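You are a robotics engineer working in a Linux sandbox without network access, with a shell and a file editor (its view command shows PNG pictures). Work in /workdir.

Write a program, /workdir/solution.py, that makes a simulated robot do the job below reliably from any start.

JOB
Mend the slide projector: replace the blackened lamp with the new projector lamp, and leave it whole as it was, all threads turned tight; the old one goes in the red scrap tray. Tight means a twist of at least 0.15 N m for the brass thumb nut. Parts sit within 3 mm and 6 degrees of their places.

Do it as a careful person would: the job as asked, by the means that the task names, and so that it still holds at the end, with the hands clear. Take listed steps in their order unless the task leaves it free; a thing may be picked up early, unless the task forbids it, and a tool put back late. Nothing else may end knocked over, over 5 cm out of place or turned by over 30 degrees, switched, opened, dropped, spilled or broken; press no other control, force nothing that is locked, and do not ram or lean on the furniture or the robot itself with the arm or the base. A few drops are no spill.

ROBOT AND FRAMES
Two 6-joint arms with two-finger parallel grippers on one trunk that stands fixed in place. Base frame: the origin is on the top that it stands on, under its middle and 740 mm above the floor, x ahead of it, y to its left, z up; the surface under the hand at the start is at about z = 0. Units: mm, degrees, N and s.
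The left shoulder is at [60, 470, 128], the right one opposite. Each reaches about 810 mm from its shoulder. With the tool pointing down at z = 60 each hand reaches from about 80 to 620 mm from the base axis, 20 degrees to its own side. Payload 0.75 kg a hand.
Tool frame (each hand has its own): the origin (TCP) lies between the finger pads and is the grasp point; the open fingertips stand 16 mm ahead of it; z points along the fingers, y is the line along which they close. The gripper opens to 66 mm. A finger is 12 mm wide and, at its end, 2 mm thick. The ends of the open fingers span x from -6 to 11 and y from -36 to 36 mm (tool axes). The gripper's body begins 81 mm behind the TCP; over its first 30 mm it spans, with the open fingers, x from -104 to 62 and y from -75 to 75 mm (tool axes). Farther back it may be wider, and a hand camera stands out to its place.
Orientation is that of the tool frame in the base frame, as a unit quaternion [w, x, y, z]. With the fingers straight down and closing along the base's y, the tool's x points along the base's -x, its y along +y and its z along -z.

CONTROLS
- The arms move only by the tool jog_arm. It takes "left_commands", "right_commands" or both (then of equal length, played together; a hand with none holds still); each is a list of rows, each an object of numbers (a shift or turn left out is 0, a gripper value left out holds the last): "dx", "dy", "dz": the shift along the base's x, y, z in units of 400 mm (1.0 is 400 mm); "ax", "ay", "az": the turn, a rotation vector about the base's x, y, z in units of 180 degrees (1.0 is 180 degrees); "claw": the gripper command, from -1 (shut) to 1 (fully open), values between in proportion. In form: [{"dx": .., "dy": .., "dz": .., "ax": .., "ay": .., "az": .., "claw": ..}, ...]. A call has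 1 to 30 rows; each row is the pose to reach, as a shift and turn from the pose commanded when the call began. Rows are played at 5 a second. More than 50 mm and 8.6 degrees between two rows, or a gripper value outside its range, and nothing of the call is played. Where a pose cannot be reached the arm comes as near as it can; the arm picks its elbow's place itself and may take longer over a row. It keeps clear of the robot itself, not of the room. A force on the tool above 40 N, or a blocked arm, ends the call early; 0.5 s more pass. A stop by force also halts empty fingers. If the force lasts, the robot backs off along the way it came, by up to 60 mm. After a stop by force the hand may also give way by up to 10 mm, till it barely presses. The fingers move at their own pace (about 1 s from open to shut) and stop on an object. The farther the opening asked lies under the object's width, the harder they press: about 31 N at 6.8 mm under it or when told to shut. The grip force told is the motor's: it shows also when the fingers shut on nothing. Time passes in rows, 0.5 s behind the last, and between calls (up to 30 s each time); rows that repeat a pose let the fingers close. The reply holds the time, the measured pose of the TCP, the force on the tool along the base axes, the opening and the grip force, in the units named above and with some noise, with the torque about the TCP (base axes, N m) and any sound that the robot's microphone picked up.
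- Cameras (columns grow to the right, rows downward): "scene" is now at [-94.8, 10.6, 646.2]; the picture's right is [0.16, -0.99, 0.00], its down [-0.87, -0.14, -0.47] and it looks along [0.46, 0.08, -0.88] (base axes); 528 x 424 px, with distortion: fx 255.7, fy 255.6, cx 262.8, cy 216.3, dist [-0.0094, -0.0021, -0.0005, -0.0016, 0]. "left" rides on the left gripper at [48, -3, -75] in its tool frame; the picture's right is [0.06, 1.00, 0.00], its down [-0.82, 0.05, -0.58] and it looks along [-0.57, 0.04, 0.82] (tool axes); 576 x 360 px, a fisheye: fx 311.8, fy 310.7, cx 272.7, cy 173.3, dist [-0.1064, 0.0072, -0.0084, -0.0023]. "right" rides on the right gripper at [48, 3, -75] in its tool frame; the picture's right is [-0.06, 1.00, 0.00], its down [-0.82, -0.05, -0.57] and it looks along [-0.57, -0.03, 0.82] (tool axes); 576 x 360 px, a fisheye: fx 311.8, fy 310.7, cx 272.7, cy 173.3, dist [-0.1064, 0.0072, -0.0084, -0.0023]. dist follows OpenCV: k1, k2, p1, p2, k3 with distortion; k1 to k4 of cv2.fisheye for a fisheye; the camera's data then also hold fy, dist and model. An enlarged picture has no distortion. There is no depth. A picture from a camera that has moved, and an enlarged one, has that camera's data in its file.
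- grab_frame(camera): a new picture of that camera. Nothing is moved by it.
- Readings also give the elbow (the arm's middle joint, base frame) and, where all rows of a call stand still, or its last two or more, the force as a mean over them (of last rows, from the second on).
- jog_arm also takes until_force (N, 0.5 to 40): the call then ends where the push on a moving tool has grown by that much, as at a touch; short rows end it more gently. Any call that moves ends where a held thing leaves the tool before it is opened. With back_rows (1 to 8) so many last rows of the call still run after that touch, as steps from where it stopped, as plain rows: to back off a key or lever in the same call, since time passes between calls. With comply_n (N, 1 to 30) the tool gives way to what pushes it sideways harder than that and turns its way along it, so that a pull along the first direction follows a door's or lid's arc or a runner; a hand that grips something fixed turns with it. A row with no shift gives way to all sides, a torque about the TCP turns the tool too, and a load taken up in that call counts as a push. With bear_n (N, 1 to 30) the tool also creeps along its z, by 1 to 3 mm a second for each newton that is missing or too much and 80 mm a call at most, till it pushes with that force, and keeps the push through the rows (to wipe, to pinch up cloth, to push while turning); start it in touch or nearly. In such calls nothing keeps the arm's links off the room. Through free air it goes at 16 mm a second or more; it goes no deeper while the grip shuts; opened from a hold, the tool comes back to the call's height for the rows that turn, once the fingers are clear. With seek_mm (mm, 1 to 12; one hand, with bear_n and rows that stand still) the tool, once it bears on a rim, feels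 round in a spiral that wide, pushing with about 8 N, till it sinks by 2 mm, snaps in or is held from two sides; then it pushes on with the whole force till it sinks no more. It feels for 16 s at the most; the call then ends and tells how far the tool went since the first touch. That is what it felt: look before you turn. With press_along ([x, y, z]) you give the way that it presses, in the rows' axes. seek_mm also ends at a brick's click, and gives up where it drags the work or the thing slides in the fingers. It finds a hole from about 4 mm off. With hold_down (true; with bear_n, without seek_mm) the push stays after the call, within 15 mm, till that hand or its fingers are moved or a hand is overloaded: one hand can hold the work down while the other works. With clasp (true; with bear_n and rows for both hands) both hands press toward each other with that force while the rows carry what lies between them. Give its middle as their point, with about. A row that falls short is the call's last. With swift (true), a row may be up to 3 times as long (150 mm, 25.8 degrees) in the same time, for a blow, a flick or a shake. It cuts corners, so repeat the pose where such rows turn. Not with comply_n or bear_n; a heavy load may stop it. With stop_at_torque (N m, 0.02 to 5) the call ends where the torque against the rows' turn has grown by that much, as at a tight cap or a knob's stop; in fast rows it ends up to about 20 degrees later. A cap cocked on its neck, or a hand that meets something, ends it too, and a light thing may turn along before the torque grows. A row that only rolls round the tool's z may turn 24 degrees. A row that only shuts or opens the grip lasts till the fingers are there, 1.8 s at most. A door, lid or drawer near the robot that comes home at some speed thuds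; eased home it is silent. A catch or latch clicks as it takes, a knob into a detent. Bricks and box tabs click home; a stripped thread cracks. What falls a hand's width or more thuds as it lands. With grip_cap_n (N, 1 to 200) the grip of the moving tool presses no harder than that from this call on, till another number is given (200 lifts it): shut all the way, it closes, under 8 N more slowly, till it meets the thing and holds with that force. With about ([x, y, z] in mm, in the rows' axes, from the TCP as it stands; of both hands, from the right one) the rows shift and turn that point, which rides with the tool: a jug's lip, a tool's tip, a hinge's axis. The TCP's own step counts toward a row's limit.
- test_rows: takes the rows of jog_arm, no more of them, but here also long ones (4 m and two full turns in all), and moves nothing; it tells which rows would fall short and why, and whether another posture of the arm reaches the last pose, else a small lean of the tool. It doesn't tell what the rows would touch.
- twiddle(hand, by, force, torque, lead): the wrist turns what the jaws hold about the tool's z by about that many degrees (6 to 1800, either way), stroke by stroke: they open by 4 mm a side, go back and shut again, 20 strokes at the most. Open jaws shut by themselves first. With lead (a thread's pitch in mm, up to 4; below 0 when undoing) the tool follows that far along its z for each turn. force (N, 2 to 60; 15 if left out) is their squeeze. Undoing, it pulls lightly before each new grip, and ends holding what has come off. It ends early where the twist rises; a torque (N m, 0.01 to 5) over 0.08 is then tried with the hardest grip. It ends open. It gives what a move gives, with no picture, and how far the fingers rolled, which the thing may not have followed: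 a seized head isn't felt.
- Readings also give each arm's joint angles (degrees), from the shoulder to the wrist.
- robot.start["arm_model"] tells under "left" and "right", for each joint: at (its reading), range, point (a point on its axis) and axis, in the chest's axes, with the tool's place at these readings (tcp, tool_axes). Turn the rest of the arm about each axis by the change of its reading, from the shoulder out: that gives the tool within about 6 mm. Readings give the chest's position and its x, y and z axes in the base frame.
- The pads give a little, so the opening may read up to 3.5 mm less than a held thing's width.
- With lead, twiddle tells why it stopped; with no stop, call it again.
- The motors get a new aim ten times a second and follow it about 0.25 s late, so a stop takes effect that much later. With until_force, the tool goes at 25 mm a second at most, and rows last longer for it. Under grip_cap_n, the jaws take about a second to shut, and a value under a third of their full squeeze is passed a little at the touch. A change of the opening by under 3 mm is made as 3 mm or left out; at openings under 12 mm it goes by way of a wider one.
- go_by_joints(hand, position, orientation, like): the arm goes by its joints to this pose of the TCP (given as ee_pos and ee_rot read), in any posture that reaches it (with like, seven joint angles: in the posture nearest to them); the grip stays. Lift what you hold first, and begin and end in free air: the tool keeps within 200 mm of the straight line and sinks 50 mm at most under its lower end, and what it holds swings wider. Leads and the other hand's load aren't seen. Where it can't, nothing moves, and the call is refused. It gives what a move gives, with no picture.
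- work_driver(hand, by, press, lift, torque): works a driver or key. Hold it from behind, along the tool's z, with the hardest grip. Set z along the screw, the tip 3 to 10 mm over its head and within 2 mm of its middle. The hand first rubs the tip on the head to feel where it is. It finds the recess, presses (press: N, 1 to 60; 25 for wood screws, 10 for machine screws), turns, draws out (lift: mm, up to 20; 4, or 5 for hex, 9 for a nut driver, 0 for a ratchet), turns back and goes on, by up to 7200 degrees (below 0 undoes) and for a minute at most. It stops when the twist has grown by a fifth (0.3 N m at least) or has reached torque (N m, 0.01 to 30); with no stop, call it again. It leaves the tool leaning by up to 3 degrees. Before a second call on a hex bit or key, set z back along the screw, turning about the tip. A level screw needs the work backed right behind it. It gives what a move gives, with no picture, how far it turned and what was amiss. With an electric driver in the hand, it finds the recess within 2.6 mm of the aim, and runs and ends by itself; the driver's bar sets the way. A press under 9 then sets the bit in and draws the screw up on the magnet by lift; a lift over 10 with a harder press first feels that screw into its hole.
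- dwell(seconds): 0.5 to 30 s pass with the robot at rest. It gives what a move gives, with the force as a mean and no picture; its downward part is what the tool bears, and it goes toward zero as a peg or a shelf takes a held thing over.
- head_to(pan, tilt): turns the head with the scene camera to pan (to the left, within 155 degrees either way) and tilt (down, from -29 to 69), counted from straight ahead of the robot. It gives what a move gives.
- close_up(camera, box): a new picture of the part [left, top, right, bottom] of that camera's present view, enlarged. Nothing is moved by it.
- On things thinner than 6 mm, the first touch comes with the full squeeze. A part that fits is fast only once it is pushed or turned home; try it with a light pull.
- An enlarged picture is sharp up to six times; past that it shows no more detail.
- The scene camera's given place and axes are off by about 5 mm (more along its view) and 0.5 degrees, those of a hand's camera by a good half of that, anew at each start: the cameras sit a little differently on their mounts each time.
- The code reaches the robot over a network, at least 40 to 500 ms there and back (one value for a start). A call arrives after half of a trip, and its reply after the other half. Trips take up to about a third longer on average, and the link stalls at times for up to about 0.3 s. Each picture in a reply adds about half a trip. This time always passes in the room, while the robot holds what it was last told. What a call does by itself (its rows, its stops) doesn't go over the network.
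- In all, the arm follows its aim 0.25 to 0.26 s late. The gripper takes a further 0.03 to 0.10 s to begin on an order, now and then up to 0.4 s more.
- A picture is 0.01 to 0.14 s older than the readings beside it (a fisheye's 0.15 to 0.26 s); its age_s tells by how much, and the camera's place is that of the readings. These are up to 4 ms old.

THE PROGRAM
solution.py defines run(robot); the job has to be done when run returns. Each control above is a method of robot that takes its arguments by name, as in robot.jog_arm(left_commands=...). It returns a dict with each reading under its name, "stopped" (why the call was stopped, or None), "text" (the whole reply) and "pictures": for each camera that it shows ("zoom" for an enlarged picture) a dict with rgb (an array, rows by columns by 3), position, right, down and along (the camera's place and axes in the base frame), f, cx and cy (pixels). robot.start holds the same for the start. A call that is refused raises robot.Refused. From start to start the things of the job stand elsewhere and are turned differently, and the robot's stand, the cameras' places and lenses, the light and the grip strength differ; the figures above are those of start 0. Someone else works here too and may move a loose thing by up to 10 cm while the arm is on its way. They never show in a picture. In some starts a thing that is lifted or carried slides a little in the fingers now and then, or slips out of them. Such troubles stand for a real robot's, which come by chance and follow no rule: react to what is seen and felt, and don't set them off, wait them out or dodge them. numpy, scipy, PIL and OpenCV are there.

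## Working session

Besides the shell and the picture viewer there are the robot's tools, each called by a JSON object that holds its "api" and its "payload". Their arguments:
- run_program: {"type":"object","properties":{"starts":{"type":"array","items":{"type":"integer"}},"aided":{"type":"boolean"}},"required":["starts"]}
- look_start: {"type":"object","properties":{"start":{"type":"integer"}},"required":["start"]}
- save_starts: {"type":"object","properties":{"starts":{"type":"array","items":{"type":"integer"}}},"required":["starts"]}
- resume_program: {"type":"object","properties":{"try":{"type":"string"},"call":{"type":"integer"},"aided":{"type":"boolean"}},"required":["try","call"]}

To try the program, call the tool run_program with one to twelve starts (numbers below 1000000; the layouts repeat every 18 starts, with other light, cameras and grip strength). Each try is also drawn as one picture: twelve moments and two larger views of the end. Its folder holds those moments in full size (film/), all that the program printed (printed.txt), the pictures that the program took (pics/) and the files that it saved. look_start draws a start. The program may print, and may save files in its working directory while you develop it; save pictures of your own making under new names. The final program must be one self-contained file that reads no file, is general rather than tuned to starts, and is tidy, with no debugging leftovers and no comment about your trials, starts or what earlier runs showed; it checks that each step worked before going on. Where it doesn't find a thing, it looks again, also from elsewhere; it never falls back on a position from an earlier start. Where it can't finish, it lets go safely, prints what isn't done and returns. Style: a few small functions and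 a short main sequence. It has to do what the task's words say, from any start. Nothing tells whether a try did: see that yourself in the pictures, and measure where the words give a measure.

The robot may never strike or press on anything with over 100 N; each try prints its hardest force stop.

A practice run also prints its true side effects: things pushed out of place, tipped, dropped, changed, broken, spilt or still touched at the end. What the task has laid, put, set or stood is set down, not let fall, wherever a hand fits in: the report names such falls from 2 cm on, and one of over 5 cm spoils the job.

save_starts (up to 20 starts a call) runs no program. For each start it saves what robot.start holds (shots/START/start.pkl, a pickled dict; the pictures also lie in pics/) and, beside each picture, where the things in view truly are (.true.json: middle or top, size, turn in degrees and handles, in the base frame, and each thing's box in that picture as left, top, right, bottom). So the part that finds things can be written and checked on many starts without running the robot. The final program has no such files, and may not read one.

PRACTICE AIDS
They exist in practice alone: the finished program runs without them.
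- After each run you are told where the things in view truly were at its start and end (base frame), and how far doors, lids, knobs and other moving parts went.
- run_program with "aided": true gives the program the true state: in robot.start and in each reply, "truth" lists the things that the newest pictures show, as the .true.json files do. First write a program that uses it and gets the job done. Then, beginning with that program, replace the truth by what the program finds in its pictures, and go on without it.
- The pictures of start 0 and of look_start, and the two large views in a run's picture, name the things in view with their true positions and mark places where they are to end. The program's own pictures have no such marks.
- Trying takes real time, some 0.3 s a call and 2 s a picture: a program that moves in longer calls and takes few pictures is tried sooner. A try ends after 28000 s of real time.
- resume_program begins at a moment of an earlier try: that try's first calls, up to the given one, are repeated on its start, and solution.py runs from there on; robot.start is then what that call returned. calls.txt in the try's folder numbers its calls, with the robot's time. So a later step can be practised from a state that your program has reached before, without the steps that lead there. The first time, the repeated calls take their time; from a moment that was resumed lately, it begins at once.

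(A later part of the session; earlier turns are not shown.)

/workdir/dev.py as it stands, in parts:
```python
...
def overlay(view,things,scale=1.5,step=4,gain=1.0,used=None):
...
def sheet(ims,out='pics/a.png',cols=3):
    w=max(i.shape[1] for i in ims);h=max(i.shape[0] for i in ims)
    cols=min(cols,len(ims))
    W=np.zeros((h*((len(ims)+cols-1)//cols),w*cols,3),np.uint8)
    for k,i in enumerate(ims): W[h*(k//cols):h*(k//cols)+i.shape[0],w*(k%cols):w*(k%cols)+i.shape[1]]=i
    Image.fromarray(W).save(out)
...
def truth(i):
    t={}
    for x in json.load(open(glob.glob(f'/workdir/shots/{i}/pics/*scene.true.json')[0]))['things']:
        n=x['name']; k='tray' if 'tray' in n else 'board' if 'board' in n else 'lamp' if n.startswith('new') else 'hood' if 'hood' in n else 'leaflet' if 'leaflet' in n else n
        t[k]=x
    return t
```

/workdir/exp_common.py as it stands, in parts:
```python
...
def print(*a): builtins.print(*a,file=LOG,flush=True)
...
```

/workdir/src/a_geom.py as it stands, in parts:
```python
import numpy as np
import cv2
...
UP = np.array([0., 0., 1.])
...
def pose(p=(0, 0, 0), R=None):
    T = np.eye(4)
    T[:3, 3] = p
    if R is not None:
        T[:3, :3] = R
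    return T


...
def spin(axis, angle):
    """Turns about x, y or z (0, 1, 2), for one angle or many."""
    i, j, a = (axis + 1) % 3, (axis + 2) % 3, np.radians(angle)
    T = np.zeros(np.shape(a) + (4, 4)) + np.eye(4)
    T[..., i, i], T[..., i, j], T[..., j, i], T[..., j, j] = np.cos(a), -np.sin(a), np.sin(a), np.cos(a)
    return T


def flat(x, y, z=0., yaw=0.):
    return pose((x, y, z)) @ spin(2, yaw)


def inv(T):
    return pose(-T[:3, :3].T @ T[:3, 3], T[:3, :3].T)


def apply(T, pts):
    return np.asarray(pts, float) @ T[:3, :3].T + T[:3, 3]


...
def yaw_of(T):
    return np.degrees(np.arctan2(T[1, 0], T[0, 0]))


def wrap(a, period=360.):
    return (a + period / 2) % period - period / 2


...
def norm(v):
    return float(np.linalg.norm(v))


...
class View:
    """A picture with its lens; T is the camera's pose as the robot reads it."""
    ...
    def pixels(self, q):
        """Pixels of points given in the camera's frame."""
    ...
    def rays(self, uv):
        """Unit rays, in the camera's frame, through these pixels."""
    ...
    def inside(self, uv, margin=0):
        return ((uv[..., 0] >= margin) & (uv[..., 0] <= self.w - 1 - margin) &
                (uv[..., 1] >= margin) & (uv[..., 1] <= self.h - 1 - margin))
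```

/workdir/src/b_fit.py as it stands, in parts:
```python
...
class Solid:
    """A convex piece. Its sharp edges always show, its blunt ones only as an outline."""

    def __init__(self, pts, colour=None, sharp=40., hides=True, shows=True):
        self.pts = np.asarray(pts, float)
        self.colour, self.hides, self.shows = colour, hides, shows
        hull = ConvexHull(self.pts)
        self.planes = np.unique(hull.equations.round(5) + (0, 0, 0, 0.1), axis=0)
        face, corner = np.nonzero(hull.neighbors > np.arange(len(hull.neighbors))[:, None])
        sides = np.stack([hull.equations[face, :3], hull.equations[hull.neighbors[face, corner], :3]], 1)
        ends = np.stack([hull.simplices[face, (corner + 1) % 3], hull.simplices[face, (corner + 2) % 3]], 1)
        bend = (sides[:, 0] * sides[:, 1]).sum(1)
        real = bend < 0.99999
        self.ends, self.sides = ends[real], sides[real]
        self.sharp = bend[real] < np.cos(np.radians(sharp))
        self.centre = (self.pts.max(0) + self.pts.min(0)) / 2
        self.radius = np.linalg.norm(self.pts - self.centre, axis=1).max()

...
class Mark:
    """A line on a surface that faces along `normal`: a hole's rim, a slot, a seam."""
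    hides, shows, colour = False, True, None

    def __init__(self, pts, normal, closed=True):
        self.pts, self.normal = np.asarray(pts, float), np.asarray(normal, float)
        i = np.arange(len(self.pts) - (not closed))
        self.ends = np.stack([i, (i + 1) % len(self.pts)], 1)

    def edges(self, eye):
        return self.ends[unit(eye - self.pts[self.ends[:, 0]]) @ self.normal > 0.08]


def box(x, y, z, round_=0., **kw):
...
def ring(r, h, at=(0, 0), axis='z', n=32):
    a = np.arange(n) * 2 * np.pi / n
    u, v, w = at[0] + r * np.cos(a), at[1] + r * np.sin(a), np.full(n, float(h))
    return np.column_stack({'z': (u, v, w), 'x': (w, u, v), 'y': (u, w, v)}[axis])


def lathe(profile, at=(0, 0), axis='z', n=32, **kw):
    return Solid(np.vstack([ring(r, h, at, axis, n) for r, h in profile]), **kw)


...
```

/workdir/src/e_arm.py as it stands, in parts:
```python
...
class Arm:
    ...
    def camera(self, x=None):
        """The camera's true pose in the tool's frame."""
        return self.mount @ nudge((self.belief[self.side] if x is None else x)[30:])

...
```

```bash
cd /workdir && mkdir -p old && cp -r src exp_common.py old/ && mv ba*.py ba*.pkl e[0-9]*.py err*.py m[0-9].py c1.py old/ && mv old/batool.py . && cat > src/d_shapes.py <<'E'


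# ---------------------------------------------------------------- the things
# The projector's frame has its origin on the table under the lamp, with x toward the lens.
# Every other thing has its origin in the middle of its underside.

Hold = namedtuple('Hold', 'T width')        # the tool's pose in a thing's frame, and what the jaws then span
DOWN = np.diag([-1., 1, -1, 1])             # a tool that points down
TIPS = np.array([2.5, 0, 15.8])             # the middle between the fingertips


class Thing:
    """A thing's shape and handling. T is its pose on what it is `on`: an arm, the projector, or None for the table.

    seat: its place on the projector; mouths: heights over the seat at which it meets something that it must fit;
    rests: how it can lie about; period: the turn after which it looks the same; bulk: boxes to keep clear of."""

    def __init__(self, name, pieces, tint, period, rests=(np.eye(4),), bulk=None,
                 seat=None, mouths=(), holds=(), side_holds=(), squeeze=20, weight=0.):
        self.name, self.pieces, self.tint, self.period, self.rests = name, pieces, tint, period, rests
        self.seat, self.mouths, self.holds, self.side_holds = seat, mouths, holds, side_holds
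        self.squeeze, self.weight = squeeze, weight
        solids = [s for s in pieces if isinstance(s, Solid)]
        self.bulk = bulk or [(s.pts.min(0), s.pts.max(0)) for s in solids]
        self.skin = np.vstack([skin(*b) for b in self.bulk])
        low, high = self.skin.min(0), self.skin.max(0)
        self.centre, self.size = (low + high) / 2, high - low
        self.on, self.T = None, None

    def now(self):
        return self.T if self.on is None else self.on.now() @ self.T

    def middle(self):
        return apply(self.now(), self.centre)


def skin(low, high, step=14):
    """Points on a box."""
    grid = np.stack(np.meshgrid(*[np.linspace(a, b, int((b - a) / step) + 2) for a, b in zip(low, high)]), -1).reshape(-1, 3)
    return grid[(np.isclose(grid, low) | np.isclose(grid, high)).any(1)]


def from_above(depth, width, yaws, tilts=(0,), tips=TIPS):
    """Holds with the fingertips down to this height of the thing."""
    return [Hold(flat(0, 0, depth + abs(tilt) / 12, yaw) @ DOWN @ spin(1, tilt) @ pose(-tips), width)
            for tilt in tilts for yaw in yaws]


def from_side(places, past=(8, 4), tilts=(0, -20, 20)):
    """Holds across a round thing at (height, width), with the fingertips so far past its axis."""
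    return [Hold(flat(0, 0, height) @ spin(1, 90 + tilt) @ spin(2, flip) @ pose(p * UP - TIPS), width)
            for height, width in places for p in past for tilt in tilts for flip in (0, 180)]


def lying(radius, middle):
    return pose(radius * UP) @ spin(1, 90) @ pose(-middle * UP)


def rounded(x, y, r, z):
    corners = np.repeat([(1, 1, 0), (-1, 1, 0), (-1, -1, 0), (1, -1, 0)], 4, 0)
    return corners * (x - r, y - r, 0) + ring(r, z, n=16)


def make_projector():
    posts = [lathe(profile, (0, y), n=16) for y in (-38, 38)
             for profile in ([(5.5, 34), (5.5, 139)], [(2.9, 139), (2.9, 173.5), (2.3, 174.4)])]
    body = [box((-58.8, 190.8), (-58.8, 58.8), (0, 34), 4, tint='dark'), box((59, 72), (-45, 45), (30, 125), 2.5),
            box((72, 116), (-36, 36), (26, 120), 7.7, tint='teal'), box((62.2, 68), (-74.8, 74.8), (64, 111.7)),
            lathe([(27, 110), (27, 146.2)], (0, 84), 'x', tint='teal'), lathe([(24, 140), (24, 168)], (0, 84), 'x'),
            lathe([(25, 167), (25, 186)], (0, 84), 'x', tint='dark')]
    socket = [lathe([(19, 34), (19, 46)]), Mark(ring(6.3, 44), UP)]
    bulk = [(s.pts.min(0), s.pts.max(0)) for s in body] + [((-6, -44, 34), (6, 44, 174.4))]
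    return Thing('projector', body + posts + socket, 'teal', 360, bulk=bulk)


def make_nut(y):
    pieces = [lathe([(11.7, 19.5), (11.7, 31)], tint='brass'), lathe([(6.5, 0), (6.5, 19.6)], tint='brass')]
    return Thing('thumb nut', pieces, 'brass', 0, (np.eye(4), lying(11.7, 20)), seat=flat(0, y, 162), mouths=(12.4,),
                 holds=from_above(13, 23.4, (0,), tips=TIPS * UP), side_holds=from_side([(6, 13)], (3,)))


def make_hood():
    pieces = [box((-47, 47), (-53, 53), (0, 128), tint='teal'), box((-28, 28), (-12, 12), (127, 145.3), 3, tint='dark')]
    tilts = (0, -12, 12, -22, 22, -32, 32)
    return Thing('hood', pieces, 'teal', 180, seat=flat(0, 0, 34), mouths=(107, 15), squeeze=200, weight=1.,
                 holds=from_above(131.5, 24, (0, 180), tilts) + from_above(131.5, 56, (90, 270), tilts[1:]))


def make_baffle():
    slots = [Mark([(-30, y - 0.9, 1.5), (30, y - 0.9, 1.5), (30, y + 0.9, 1.5), (-30, y + 0.9, 1.5)], UP)
             for y in (-26, -20, -14, 14, 20, 26)]
    pieces = [box((-41, 41), (-47, 47), (0, 1.5), tint='copper'), box((-18, 18), (-6, 6), (0, 17), 2)] + slots
    return Thing('heat baffle', pieces, 'copper', 180, seat=flat(0, 0, 139), mouths=(35.4,), squeeze=200,
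                 holds=from_above(5, 12, (0, 180), (0, -12, 12)))


def make_chimney():
    pieces = [lathe([(22, 0), (22, 100)]), Mark(ring(5.5, 100), UP), lathe([(22, 99), (22, 100)], tint='steel', shows=False)]
    return Thing('chimney', pieces, 'steel', 0, (np.eye(4), lying(22, 50)), seat=flat(0, 0, 34), mouths=(84, 12),
                 holds=from_above(80, 44, (70, 110, 250, 290), (0, -12, 12)), side_holds=from_side([(15, 44), (45, 44)]))


def make_lamp(name, dome):
    pieces = [lathe([(3.9, 0), (5.9, 2.8), (5.9, 11.5)], n=16), lathe([(14.4, 11.5), (14.4, 27.7)], tint='brass'),
              lathe([(14.4, 27.7), (16, 32), (16, 73)], hides=dome == 'dark'),
              lathe([(16, 73), (15.2, 80), (10.8, 85), (1, 87.5)], tint=dome)]
    return Thing(name, pieces, 'brass' if dome == 'dark' else dome, 0, (lying(16, 44), pose(9.5 * UP)),
                 seat=flat(0, 0, 35), mouths=(11,), holds=from_above(62.5, 32, (70, 110, 250, 290)),
                 side_holds=from_side([(40, 32), (34, 32), (46, 32), (20, 28.8), (58, 32), (68, 32)]))


def make_tray():
    pieces = [Solid(np.vstack([rounded(64, 49, 9, 0), rounded(65, 50, 9, 29.5)]), 'red', sharp=100, hides=False),
              Mark(rounded(62, 47, 6, 30), UP)]
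    walls = [((-65, -50, 0), (-62, 50, 30)), ((62, -50, 0), (65, 50, 30)), ((-65, -50, 0), (65, -47, 30)), ((-65, 47, 0), (65, 50, 30))]
    return Thing('scrap tray', pieces, 'red', 180, bulk=walls + [((-65, -50, 0), (65, 50, 4))])


def make_board():
    pieces = [box((-55, 55), (-45, 45), (0, 7.6), tint='wood'), box((-15, 15), (-7, 23), (7.6, 20.8), tint='wood'),
              Mark(ring(6.7, 20.8, (0, 8)), UP)]
    return Thing('lamp board', pieces, 'wood', 360)


# ---------------------------------------------------------------- the robot's own shape

FINGER = np.array([(x, y, 15.8) for x in (-0.9, 8.7) for y in (0, 1.8)] + [(x, y, -50) for x in (-24.7, 24.1) for y in (6.5, 23.1)])
FINGERS = [Solid(FINGER * (1, side, 1), sharp=100) for side in (-1, 1)]
FINGER_ROOMS = [Solid(np.vstack([FINGER + (x, y, 0.6) for x in (-1, 1) for y in (-0.8, 0.8)] + [FINGER[4:] * (1.1, 1, 1.5)]) * (1, side, 1))
                for side in (-1, 1)]
HAND = [((-22, -75, -112), (24, 75, -78)), ((-28, -32, -230), (28, 32, -105)), ((-106, -24, -142), (-20, 24, -92)),
        ((20, -10, -100), (62, 10, -70))]
LINK = [((-45, -40, 0), (45, 40, 310))]
STAND = [((-35, -35, 0), (35, 35, 700)), ((-140, -60, 560), (20, 60, 720))] + [
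    ((x0, y - half, 0), (x1, y + half, top)) for y in (-470, 470) for x0, x1, half, top in ((-45, 165, 105, 25), (-150, 125, 65, 170))]
E
sed -i 's/^import numpy as np/from collections import namedtuple\n\nimport numpy as np/' src/a_geom.py
python3 - <<'E'
s=open('/workdir/src/b_fit.py').read()
s=s.replace("colour=None","tint=None").replace("self.colour, self.hides, self.shows = colour,","self.tint, self.hides, self.shows = tint,").replace("hides, shows, colour =","hides, shows, tint =")
s+='''

# ---------------------------------------------------------------- colours, and finding things by them
# Tints are log(red / green) and log(blue / green), counted from the table's in the same camera.

TINTS = {'teal': (-0.15, 0.08), 'brass': (0.27, -0.7), 'red': (0.75, 0.), 'blue': (-0.24, 0.55), 'wood': (0.25, -0.15),
         'copper': (0.5, -0.4), 'steel': (0.06, 0.17), 'dark': None}


def hues(view):
    if not hasattr(view, 'hues'):
        t = np.log(cv2.GaussianBlur(view.rgb.astype(np.float32), (0, 0), 1.) + 4)
        view.hues = np.dstack([t[..., 0] - t[..., 1], t[..., 2] - t[..., 1], t[..., 1]])
    return view.hues


def table_hue(view, camera):
    """The commonest colour of what lies in front of the robot."""
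    spots = np.mgrid[0:450:8, -400:400:8, 0:1].reshape(3, -1).T
    q = apply(inv(camera), spots)
    uv = view.pixels(q).round().astype(int)
    uv = uv[view.inside(uv) & (q[:, 2] > 50)]
    seen = hues(view)[uv[:, 1], uv[:, 0]]
    seen = seen[seen[:, 2] > np.percentile(seen[:, 2], 80) - 0.6]
    hue = np.median(seen, 0)
    for reach in (0.12, 0.08, 0.05, 0.05):
        hue = np.median(seen[np.linalg.norm(seen[:, :2] - hue[:2], axis=1) < reach], 0)
    return hue


def tinted(view, table, tint):
    """For each pixel, from 0 to 1, how well it shows this tint."""
    off = hues(view) - table.astype(np.float32)
    light = np.clip(2.5 * off[..., 2] + 2.6, 0, 1)
    if tint == 'dark':
        return 1 - np.clip(2.5 * off[..., 2] + 1.7, 0, 1)
    if tint == 'table':
        return light * np.exp(-0.5 * (off[..., :2] ** 2).sum(2) / 0.05 ** 2)
    want = np.float32(TINTS[tint])
    much = np.clip(off[..., :2] @ want / (want @ want), 0.7, 1.7)
    near = np.exp(-0.5 * ((off[..., :2] - much[..., None] * want) ** 2).sum(2) / (0.02 + 0.2 * norm(want)) ** 2)
    return near * light if tint == 'steel' else near


def paint(view, scene, value=lambda piece: 1):
    """A picture of scene = [(pieces, pose in the camera's frame)], each piece with its value."""
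    out = np.zeros((view.h, view.w), np.uint8)
    pieces = [(s, apply(T, s.pts)) for some, T in scene for s in some if isinstance(s, Solid)]
    for s, q in sorted(pieces, key=lambda p: -np.linalg.norm(p[1], axis=1).mean()):
        if q[:, 2].max() > 20:
            cv2.fillConvexPoly(out, cv2.convexHull(np.clip(view.pixels(q), -4000, 4000).round().astype(np.int32)), value(s))
    return out


def on_level(view, camera, uv, z):
    """Where the ray through a pixel is at this height."""
    ray = camera[:3, :3] @ view.rays(np.asarray(uv, float))
    return camera[:3, 3] + ray * (z - camera[2, 3]) / min(ray[2], -0.05)


def guesses(view, camera, table, thing, parts, others, near, reach, level=0.):
    """Poses of a thing (with its parts, [(pieces, pose on it)]) that suit the colours, as (cover, pose), best first."""
    names = list(TINTS)
    unknown = cv2.dilate(paint(view, others), np.ones((3, 3))) > 0
    maps = {s.tint: None for some, _ in parts for s in some if s.tint}
    maps = {k: np.where(unknown, 0, 2 * tinted(view, table, k) ** 0.5 - 1).astype(np.float32) for k in maps}
    _, _, stats, centres = cv2.connectedComponentsWithStats(np.uint8(maps[thing.tint] > 0.3))
    out = []
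    for rest in thing.rests:
        middle = apply(rest, thing.centre)
        period = thing.period if rest[2, 2] ** 2 > 0.5 else 360
        seeds = [(area, on_level(view, camera, uv, middle[2] + level)) for area, uv in zip(stats[1:, 4], centres[1:]) if area > 5]
        seeds = sorted([s for s in seeds if norm((s[1] - near)[:2]) < reach], key=lambda s: -s[0])
        for _, seed in seeds[:5]:
            for yaw in np.arange(0, max(period, 1), 12):
                T = flat(*seed[:2], level, yaw) @ pose(-middle * (1, 1, 0)) @ rest
                drawn = paint(view, [(some, inv(camera) @ T @ at) for some, at in parts],
                              lambda s: names.index(s.tint) + 1 if s.tint else 99)
                cover, shift = slide(drawn, {names.index(k) + 1: m for k, m in maps.items()})
                way = on_level(view, camera, view.pixels(apply(inv(camera), seed)) + shift, seed[2]) - seed
                out.append((cover, pose(way) @ T))
    return sorted(out, key=lambda g: -g[0])


def slide(drawn, maps):
    """How well, from -1 to 1, a drawing's values can be laid on their maps, and the shift that does it."""
    x, y, w, h = cv2.boundingRect(drawn)
    if w * h < 9 or w * h > drawn.size * 0.9:
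        return -1., np.zeros(2)
    r, total, weight = int(0.5 * max(w, h)) + 2, 0, 0
    for value, m in maps.items():
        mask = np.float32(drawn[y:y + h, x:x + w] == value)
        if mask.any():
            window = cv2.getRectSubPix(m, (w + 2 * r, h + 2 * r), (x + (w - 1) / 2, y + (h - 1) / 2))
            total = total + cv2.matchTemplate(window, mask, cv2.TM_CCORR) / mask.sum() ** 0.7
            weight += mask.sum() ** 0.3
    if not weight:
        return -1., np.zeros(2)
    _, best, _, at = cv2.minMaxLoc(total)
    return best / weight, np.array(at, float) - r
'''
open('/workdir/src/b_fit.py','w').write(s)
E
cat > t1.py <<'E'
from dev import *
ims=[]
for i in range(18):
    S=pickle.load(open(f'shots/{i}/start.pkl','rb')); v=View(S['pictures']['scene']); t=truth(i); C=v.T
    tab=table_hue(v,C); t0=time.time()
    P=make_projector(); parts=[(P.pieces,np.eye(4))]+[(p.pieces,p.seat) for p in(make_hood(),make_nut(38),make_nut(-38))]
    g=guesses(v,C,tab,P,parts,[],np.array([200,0,0.]),600); known=[(p,inv(C)@g[0][1]@T) for p,T in parts]
    s=f"{i} proj {g[0][0]:.2f} {g[0][1][:2,3]-t['hood']['centre'][:2]} {wrap(yaw_of(g[0][1])-t['hood']['yaw']):.0f}"
    for th,k in((make_tray(),'tray'),(make_lamp('n','blue'),'lamp'),(make_board(),'board')):
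        g=guesses(v,C,tab,th,[(th.pieces,np.eye(4))],known,np.array([200,0,0.]),600); tr=t.get(k,t.get('scrap'))
        T=g[0][1]; known=known+[(th.pieces,inv(C)@T)]
        yaw=yaw_of(T) if k!='lamp' else np.degrees(np.arctan2(T[1,2],T[0,2]))+90
        s+=f" | {k} {g[0][0]:.2f} {(apply(T,th.centre)[:2]-tr.get('centre',tr.get('top'))[:2]).round()} {wrap(yaw-tr['yaw'],180 if k=='tray' else 360):.0f}"
    print(s,round(time.time()-t0,1))
    if i in(2,4,8,10): ims.append(overlay(v,known+[([box(*zip(*b)) for b in STAND if b[1][2]<700],inv(C))],1.6,3,1.1))
sheet(ims,cols=2)
E
python3 t1.py
```

```text
0 proj 0.68 [-5.56 11.29] 3 | tray 0.74 [-5.  9.] -4 | lamp 0.80 [-1.  1.] 6 | board 0.61 [-519.  604.] -159 0.6
1 proj 0.76 [7.11 4.59] -0 | tray 0.89 [9. 1.] 3 | lamp 0.81 [ 9. -2.] -179 | board 0.63 [ 9. -1.] -178 0.5
2 proj 0.64 [6.84 3.89] -6 | tray 0.82 [ 4. 10.] -4 | lamp 0.43 [6. 4.] 179 | board 0.89 [-421.  754.] 77 0.4
3 proj 0.68 [4.   8.72] -5 | tray 0.94 [0. 4.] -4 | lamp 0.62 [ 5. -7.] 2 | board 0.84 [593. 159.] -174 0.5
4 proj 0.57 [-8.58 -3.92] -2 | tray 0.91 [-4.  2.] -1 | lamp 0.14 [-56.  -5.] 70 | board 0.60 [-544.  209.] 63 0.4
5 proj 0.71 [ 5.43 13.07] -3 | tray 0.87 [ 4. 17.] 0 | lamp 0.69 [11. 14.] 55 | board 0.97 [572. 410.] 156 0.5
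6 proj 0.78 [12.74  3.3 ] 0 | tray 0.92 [13.  8.] -1 | lamp 0.68 [ 7. -4.] -1 | board 0.75 [5. 2.] 175 0.5
7 proj 0.72 [1.8  3.21] -2 | tray 0.93 [-2.  4.] -3 | lamp 0.71 [5. 3.] -1 | board 0.96 [587. 485.] -163 0.5
8 proj 0.38 [9.7  1.87] 6 | tray 0.90 [2. 1.] 0 | lamp 0.36 [12. 10.] -176 | board 0.77 [15. 11.] 6 0.6
9 proj 0.55 [9.43 1.45] 3 | tray 0.89 [ 2. -2.] -2 | lamp 0.30 [ 5. -5.] -19 | board 0.91 [-797. -636.] 101 0.5
10 proj 0.58 [ 8.63 -5.08] 3 | tray 0.75 [9. 5.] 1 | lamp 0.46 [11.  3.] 2 | board 0.53 [-542.  -60.] -11 0.3
11 proj 0.49 [6.28 6.37] -1 | tray 0.90 [-1.  2.] 2 | lamp 0.55 [2. 4.] -6 | board 0.91 [-760. -630.] -44 0.6
12 proj 0.55 [-5.08 -0.81] 0 | tray 0.77 [-7.  5.] 4 | lamp 0.48 [-4. 10.] 179 | board 0.88 [ 503. -722.] 19 0.6
13 proj 0.40 [3.95 6.1 ] 5 | tray 0.87 [-2.  6.] 6 | lamp 0.72 [0. 3.] 174 | board 0.47 [-3.  4.] 5 0.7
14 proj 0.42 [4.55 6.09] -2 | tray 0.86 [-1.  8.] 3 | lamp 0.48 [7. 7.] 0 | board 0.56 [3. 8.] 0 0.6
15 proj 0.75 [15.69 -5.02] -3 | tray 0.79 [17. -1.] 2 | lamp 0.70 [19. -4.] 3 | board 0.94 [-491.  740.] -145 0.5
16 proj 0.61 [6.28 2.62] 1 | tray 0.90 [8. 8.] 1 | lamp 0.69 [4. 9.] 179 | board 0.71 [609. 418.] 114 0.5
17 proj 0.67 [ 3.47 10.64] -3 | tray 0.73 [-0.  6.] -6 | lamp 0.54 [3. 6.] 176 | board 0.81 [8. 6.] 175 0.5
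```

View /workdir/pics/a.png

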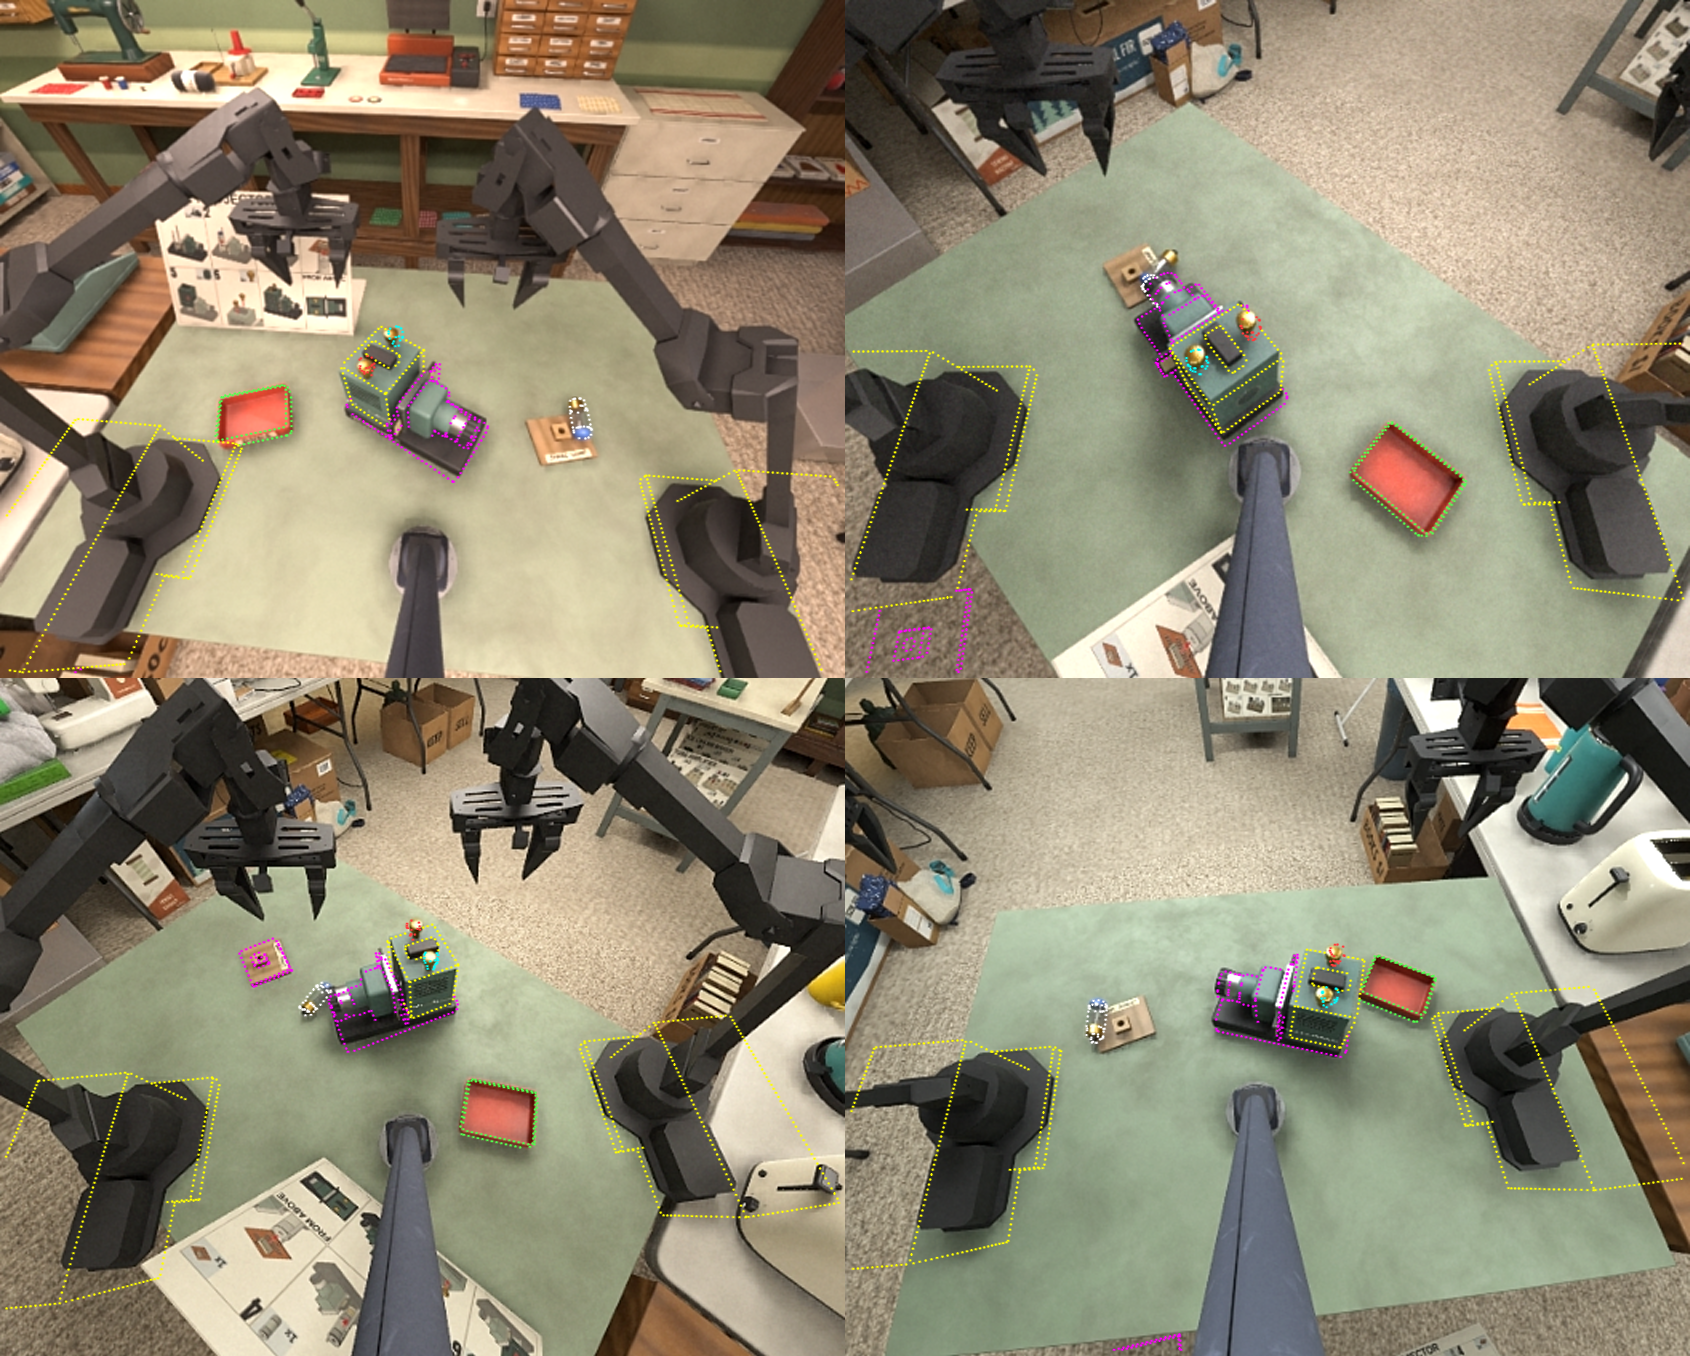

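```bash
cd /workdir; ls; wc -l src/*.py; cat src/a_geom.py
```

```text
batool.py
dev.py
exp_common.py
mkexp.sh
mkres.py
mont.py
old
pics
runs
shots
solution.py
src
start0
t1.py
  129 src/a_geom.py
  316 src/b_fit.py
   58 src/c_kin.py
  135 src/d_shapes.py
  176 src/e_arm.py
  814 total
from collections import namedtuple

import numpy as np
import cv2
from scipy.linalg import block_diag
from scipy.spatial import ConvexHull
from scipy.spatial.transform import Rotation

UP = np.array([0., 0., 1.])


# ---------------------------------------------------------------- poses (4 x 4, mm and degrees)

def pose(p=(0, 0, 0), R=None):
    T = np.eye(4)
    T[:3, 3] = p
    if R is not None:
        T[:3, :3] = R
    return T


def rot(v):
    return cv2.Rodrigues(np.radians(np.asarray(v, float)))[0]


def rotvec(R):
    return Rotation.from_matrix(R[:3, :3]).as_rotvec(degrees=True)


def spin(axis, angle):
    """Turns about x, y or z (0, 1, 2), for one angle or many."""
    i, j, a = (axis + 1) % 3, (axis + 2) % 3, np.radians(angle)
    T = np.zeros(np.shape(a) + (4, 4)) + np.eye(4)
    T[..., i, i], T[..., i, j], T[..., j, i], T[..., j, j] = np.cos(a), -np.sin(a), np.sin(a), np.cos(a)
    return T


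def flat(x, y, z=0., yaw=0.):
    return pose((x, y, z)) @ spin(2, yaw)


def inv(T):
    return pose(-T[:3, :3].T @ T[:3, 3], T[:3, :3].T)


def apply(T, pts):
    return np.asarray(pts, float) @ T[:3, :3].T + T[:3, 3]


def nudge(v):
    return pose(v[:3], rot(v[3:]))


def gap(A, B):
    """Shift and turn, along the base axes, that take pose A to pose B."""
    return np.r_[B[:3, 3] - A[:3, 3], rotvec(B[:3, :3] @ A[:3, :3].T)]


def moved(T, v):
    return pose(T[:3, 3] + v[:3], rot(v[3:]) @ T[:3, :3])


def yaw_of(T):
    return np.degrees(np.arctan2(T[1, 0], T[0, 0]))


def wrap(a, period=360.):
    return (a + period / 2) % period - period / 2


def unit(v):
    v = np.asarray(v, float)
    return v / np.maximum(np.linalg.norm(v, axis=-1, keepdims=True), 1e-9)


def norm(v):
    return float(np.linalg.norm(v))


# ---------------------------------------------------------------- pictures

class View:
    """A picture with its lens; T is the camera's pose as the robot reads it."""

    def __init__(self, pic):
        self.rgb = np.asarray(pic['rgb'])
        self.h, self.w = self.rgb.shape[:2]
        axes = np.column_stack([pic['right'], pic['down'], pic['along']])
        self.T = pose(pic['position'], Rotation.from_matrix(axes).as_matrix())
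        self.f = np.array([pic['f'], pic.get('fy', pic['f'])])
        self.c = np.array([pic['cx'], pic['cy']])
        self.dist = pic.get('dist')
        self.fisheye = pic.get('model') == 'fisheye'

    def pixels(self, q):
        """Pixels of points given in the camera's frame."""
        q = np.asarray(q, float)
        k = self.dist
        if self.fisheye:
            r = np.maximum(np.hypot(q[..., 0], q[..., 1]), 1e-9)
            a = np.arctan2(r, q[..., 2])
            b = np.minimum(a, 1.15) ** 2
            xy = q[..., :2] * (a * (1 + b * (k[0] + b * (k[1] + b * (k[2] + b * k[3])))) / r)[..., None]
        else:
            xy = q[..., :2] / np.maximum(q[..., 2:], 1.)
            if k is not None:
                x, y = xy[..., 0], xy[..., 1]
                b = np.minimum(x * x + y * y, 3.)
                s = 1 + b * (k[0] + b * (k[1] + b * k[4]))
                xy = np.stack([x * s + 2 * k[2] * x * y + k[3] * (b + 2 * x * x),
                               y * s + k[2] * (b + 2 * y * y) + 2 * k[3] * x * y], -1)
        return xy * self.f + self.c

    def rays(self, uv):
        """Unit rays, in the camera's frame, through these pixels."""
        want = (np.asarray(uv, float) - self.c) / self.f
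        xy = want.copy()
        for _ in range(12):
            if self.fisheye:
                a = np.maximum(np.linalg.norm(xy, axis=-1, keepdims=True), 1e-9)
                q = np.concatenate([xy / a * np.sin(a), np.cos(a)], -1)
            else:
                q = unit(np.concatenate([xy, np.ones_like(xy[..., :1])], -1))
            xy = xy + want - (self.pixels(q * 1000) - self.c) / self.f
        return q

    def inside(self, uv, margin=0):
        return ((uv[..., 0] >= margin) & (uv[..., 0] <= self.w - 1 - margin) &
                (uv[..., 1] >= margin) & (uv[..., 1] <= self.h - 1 - margin))
```

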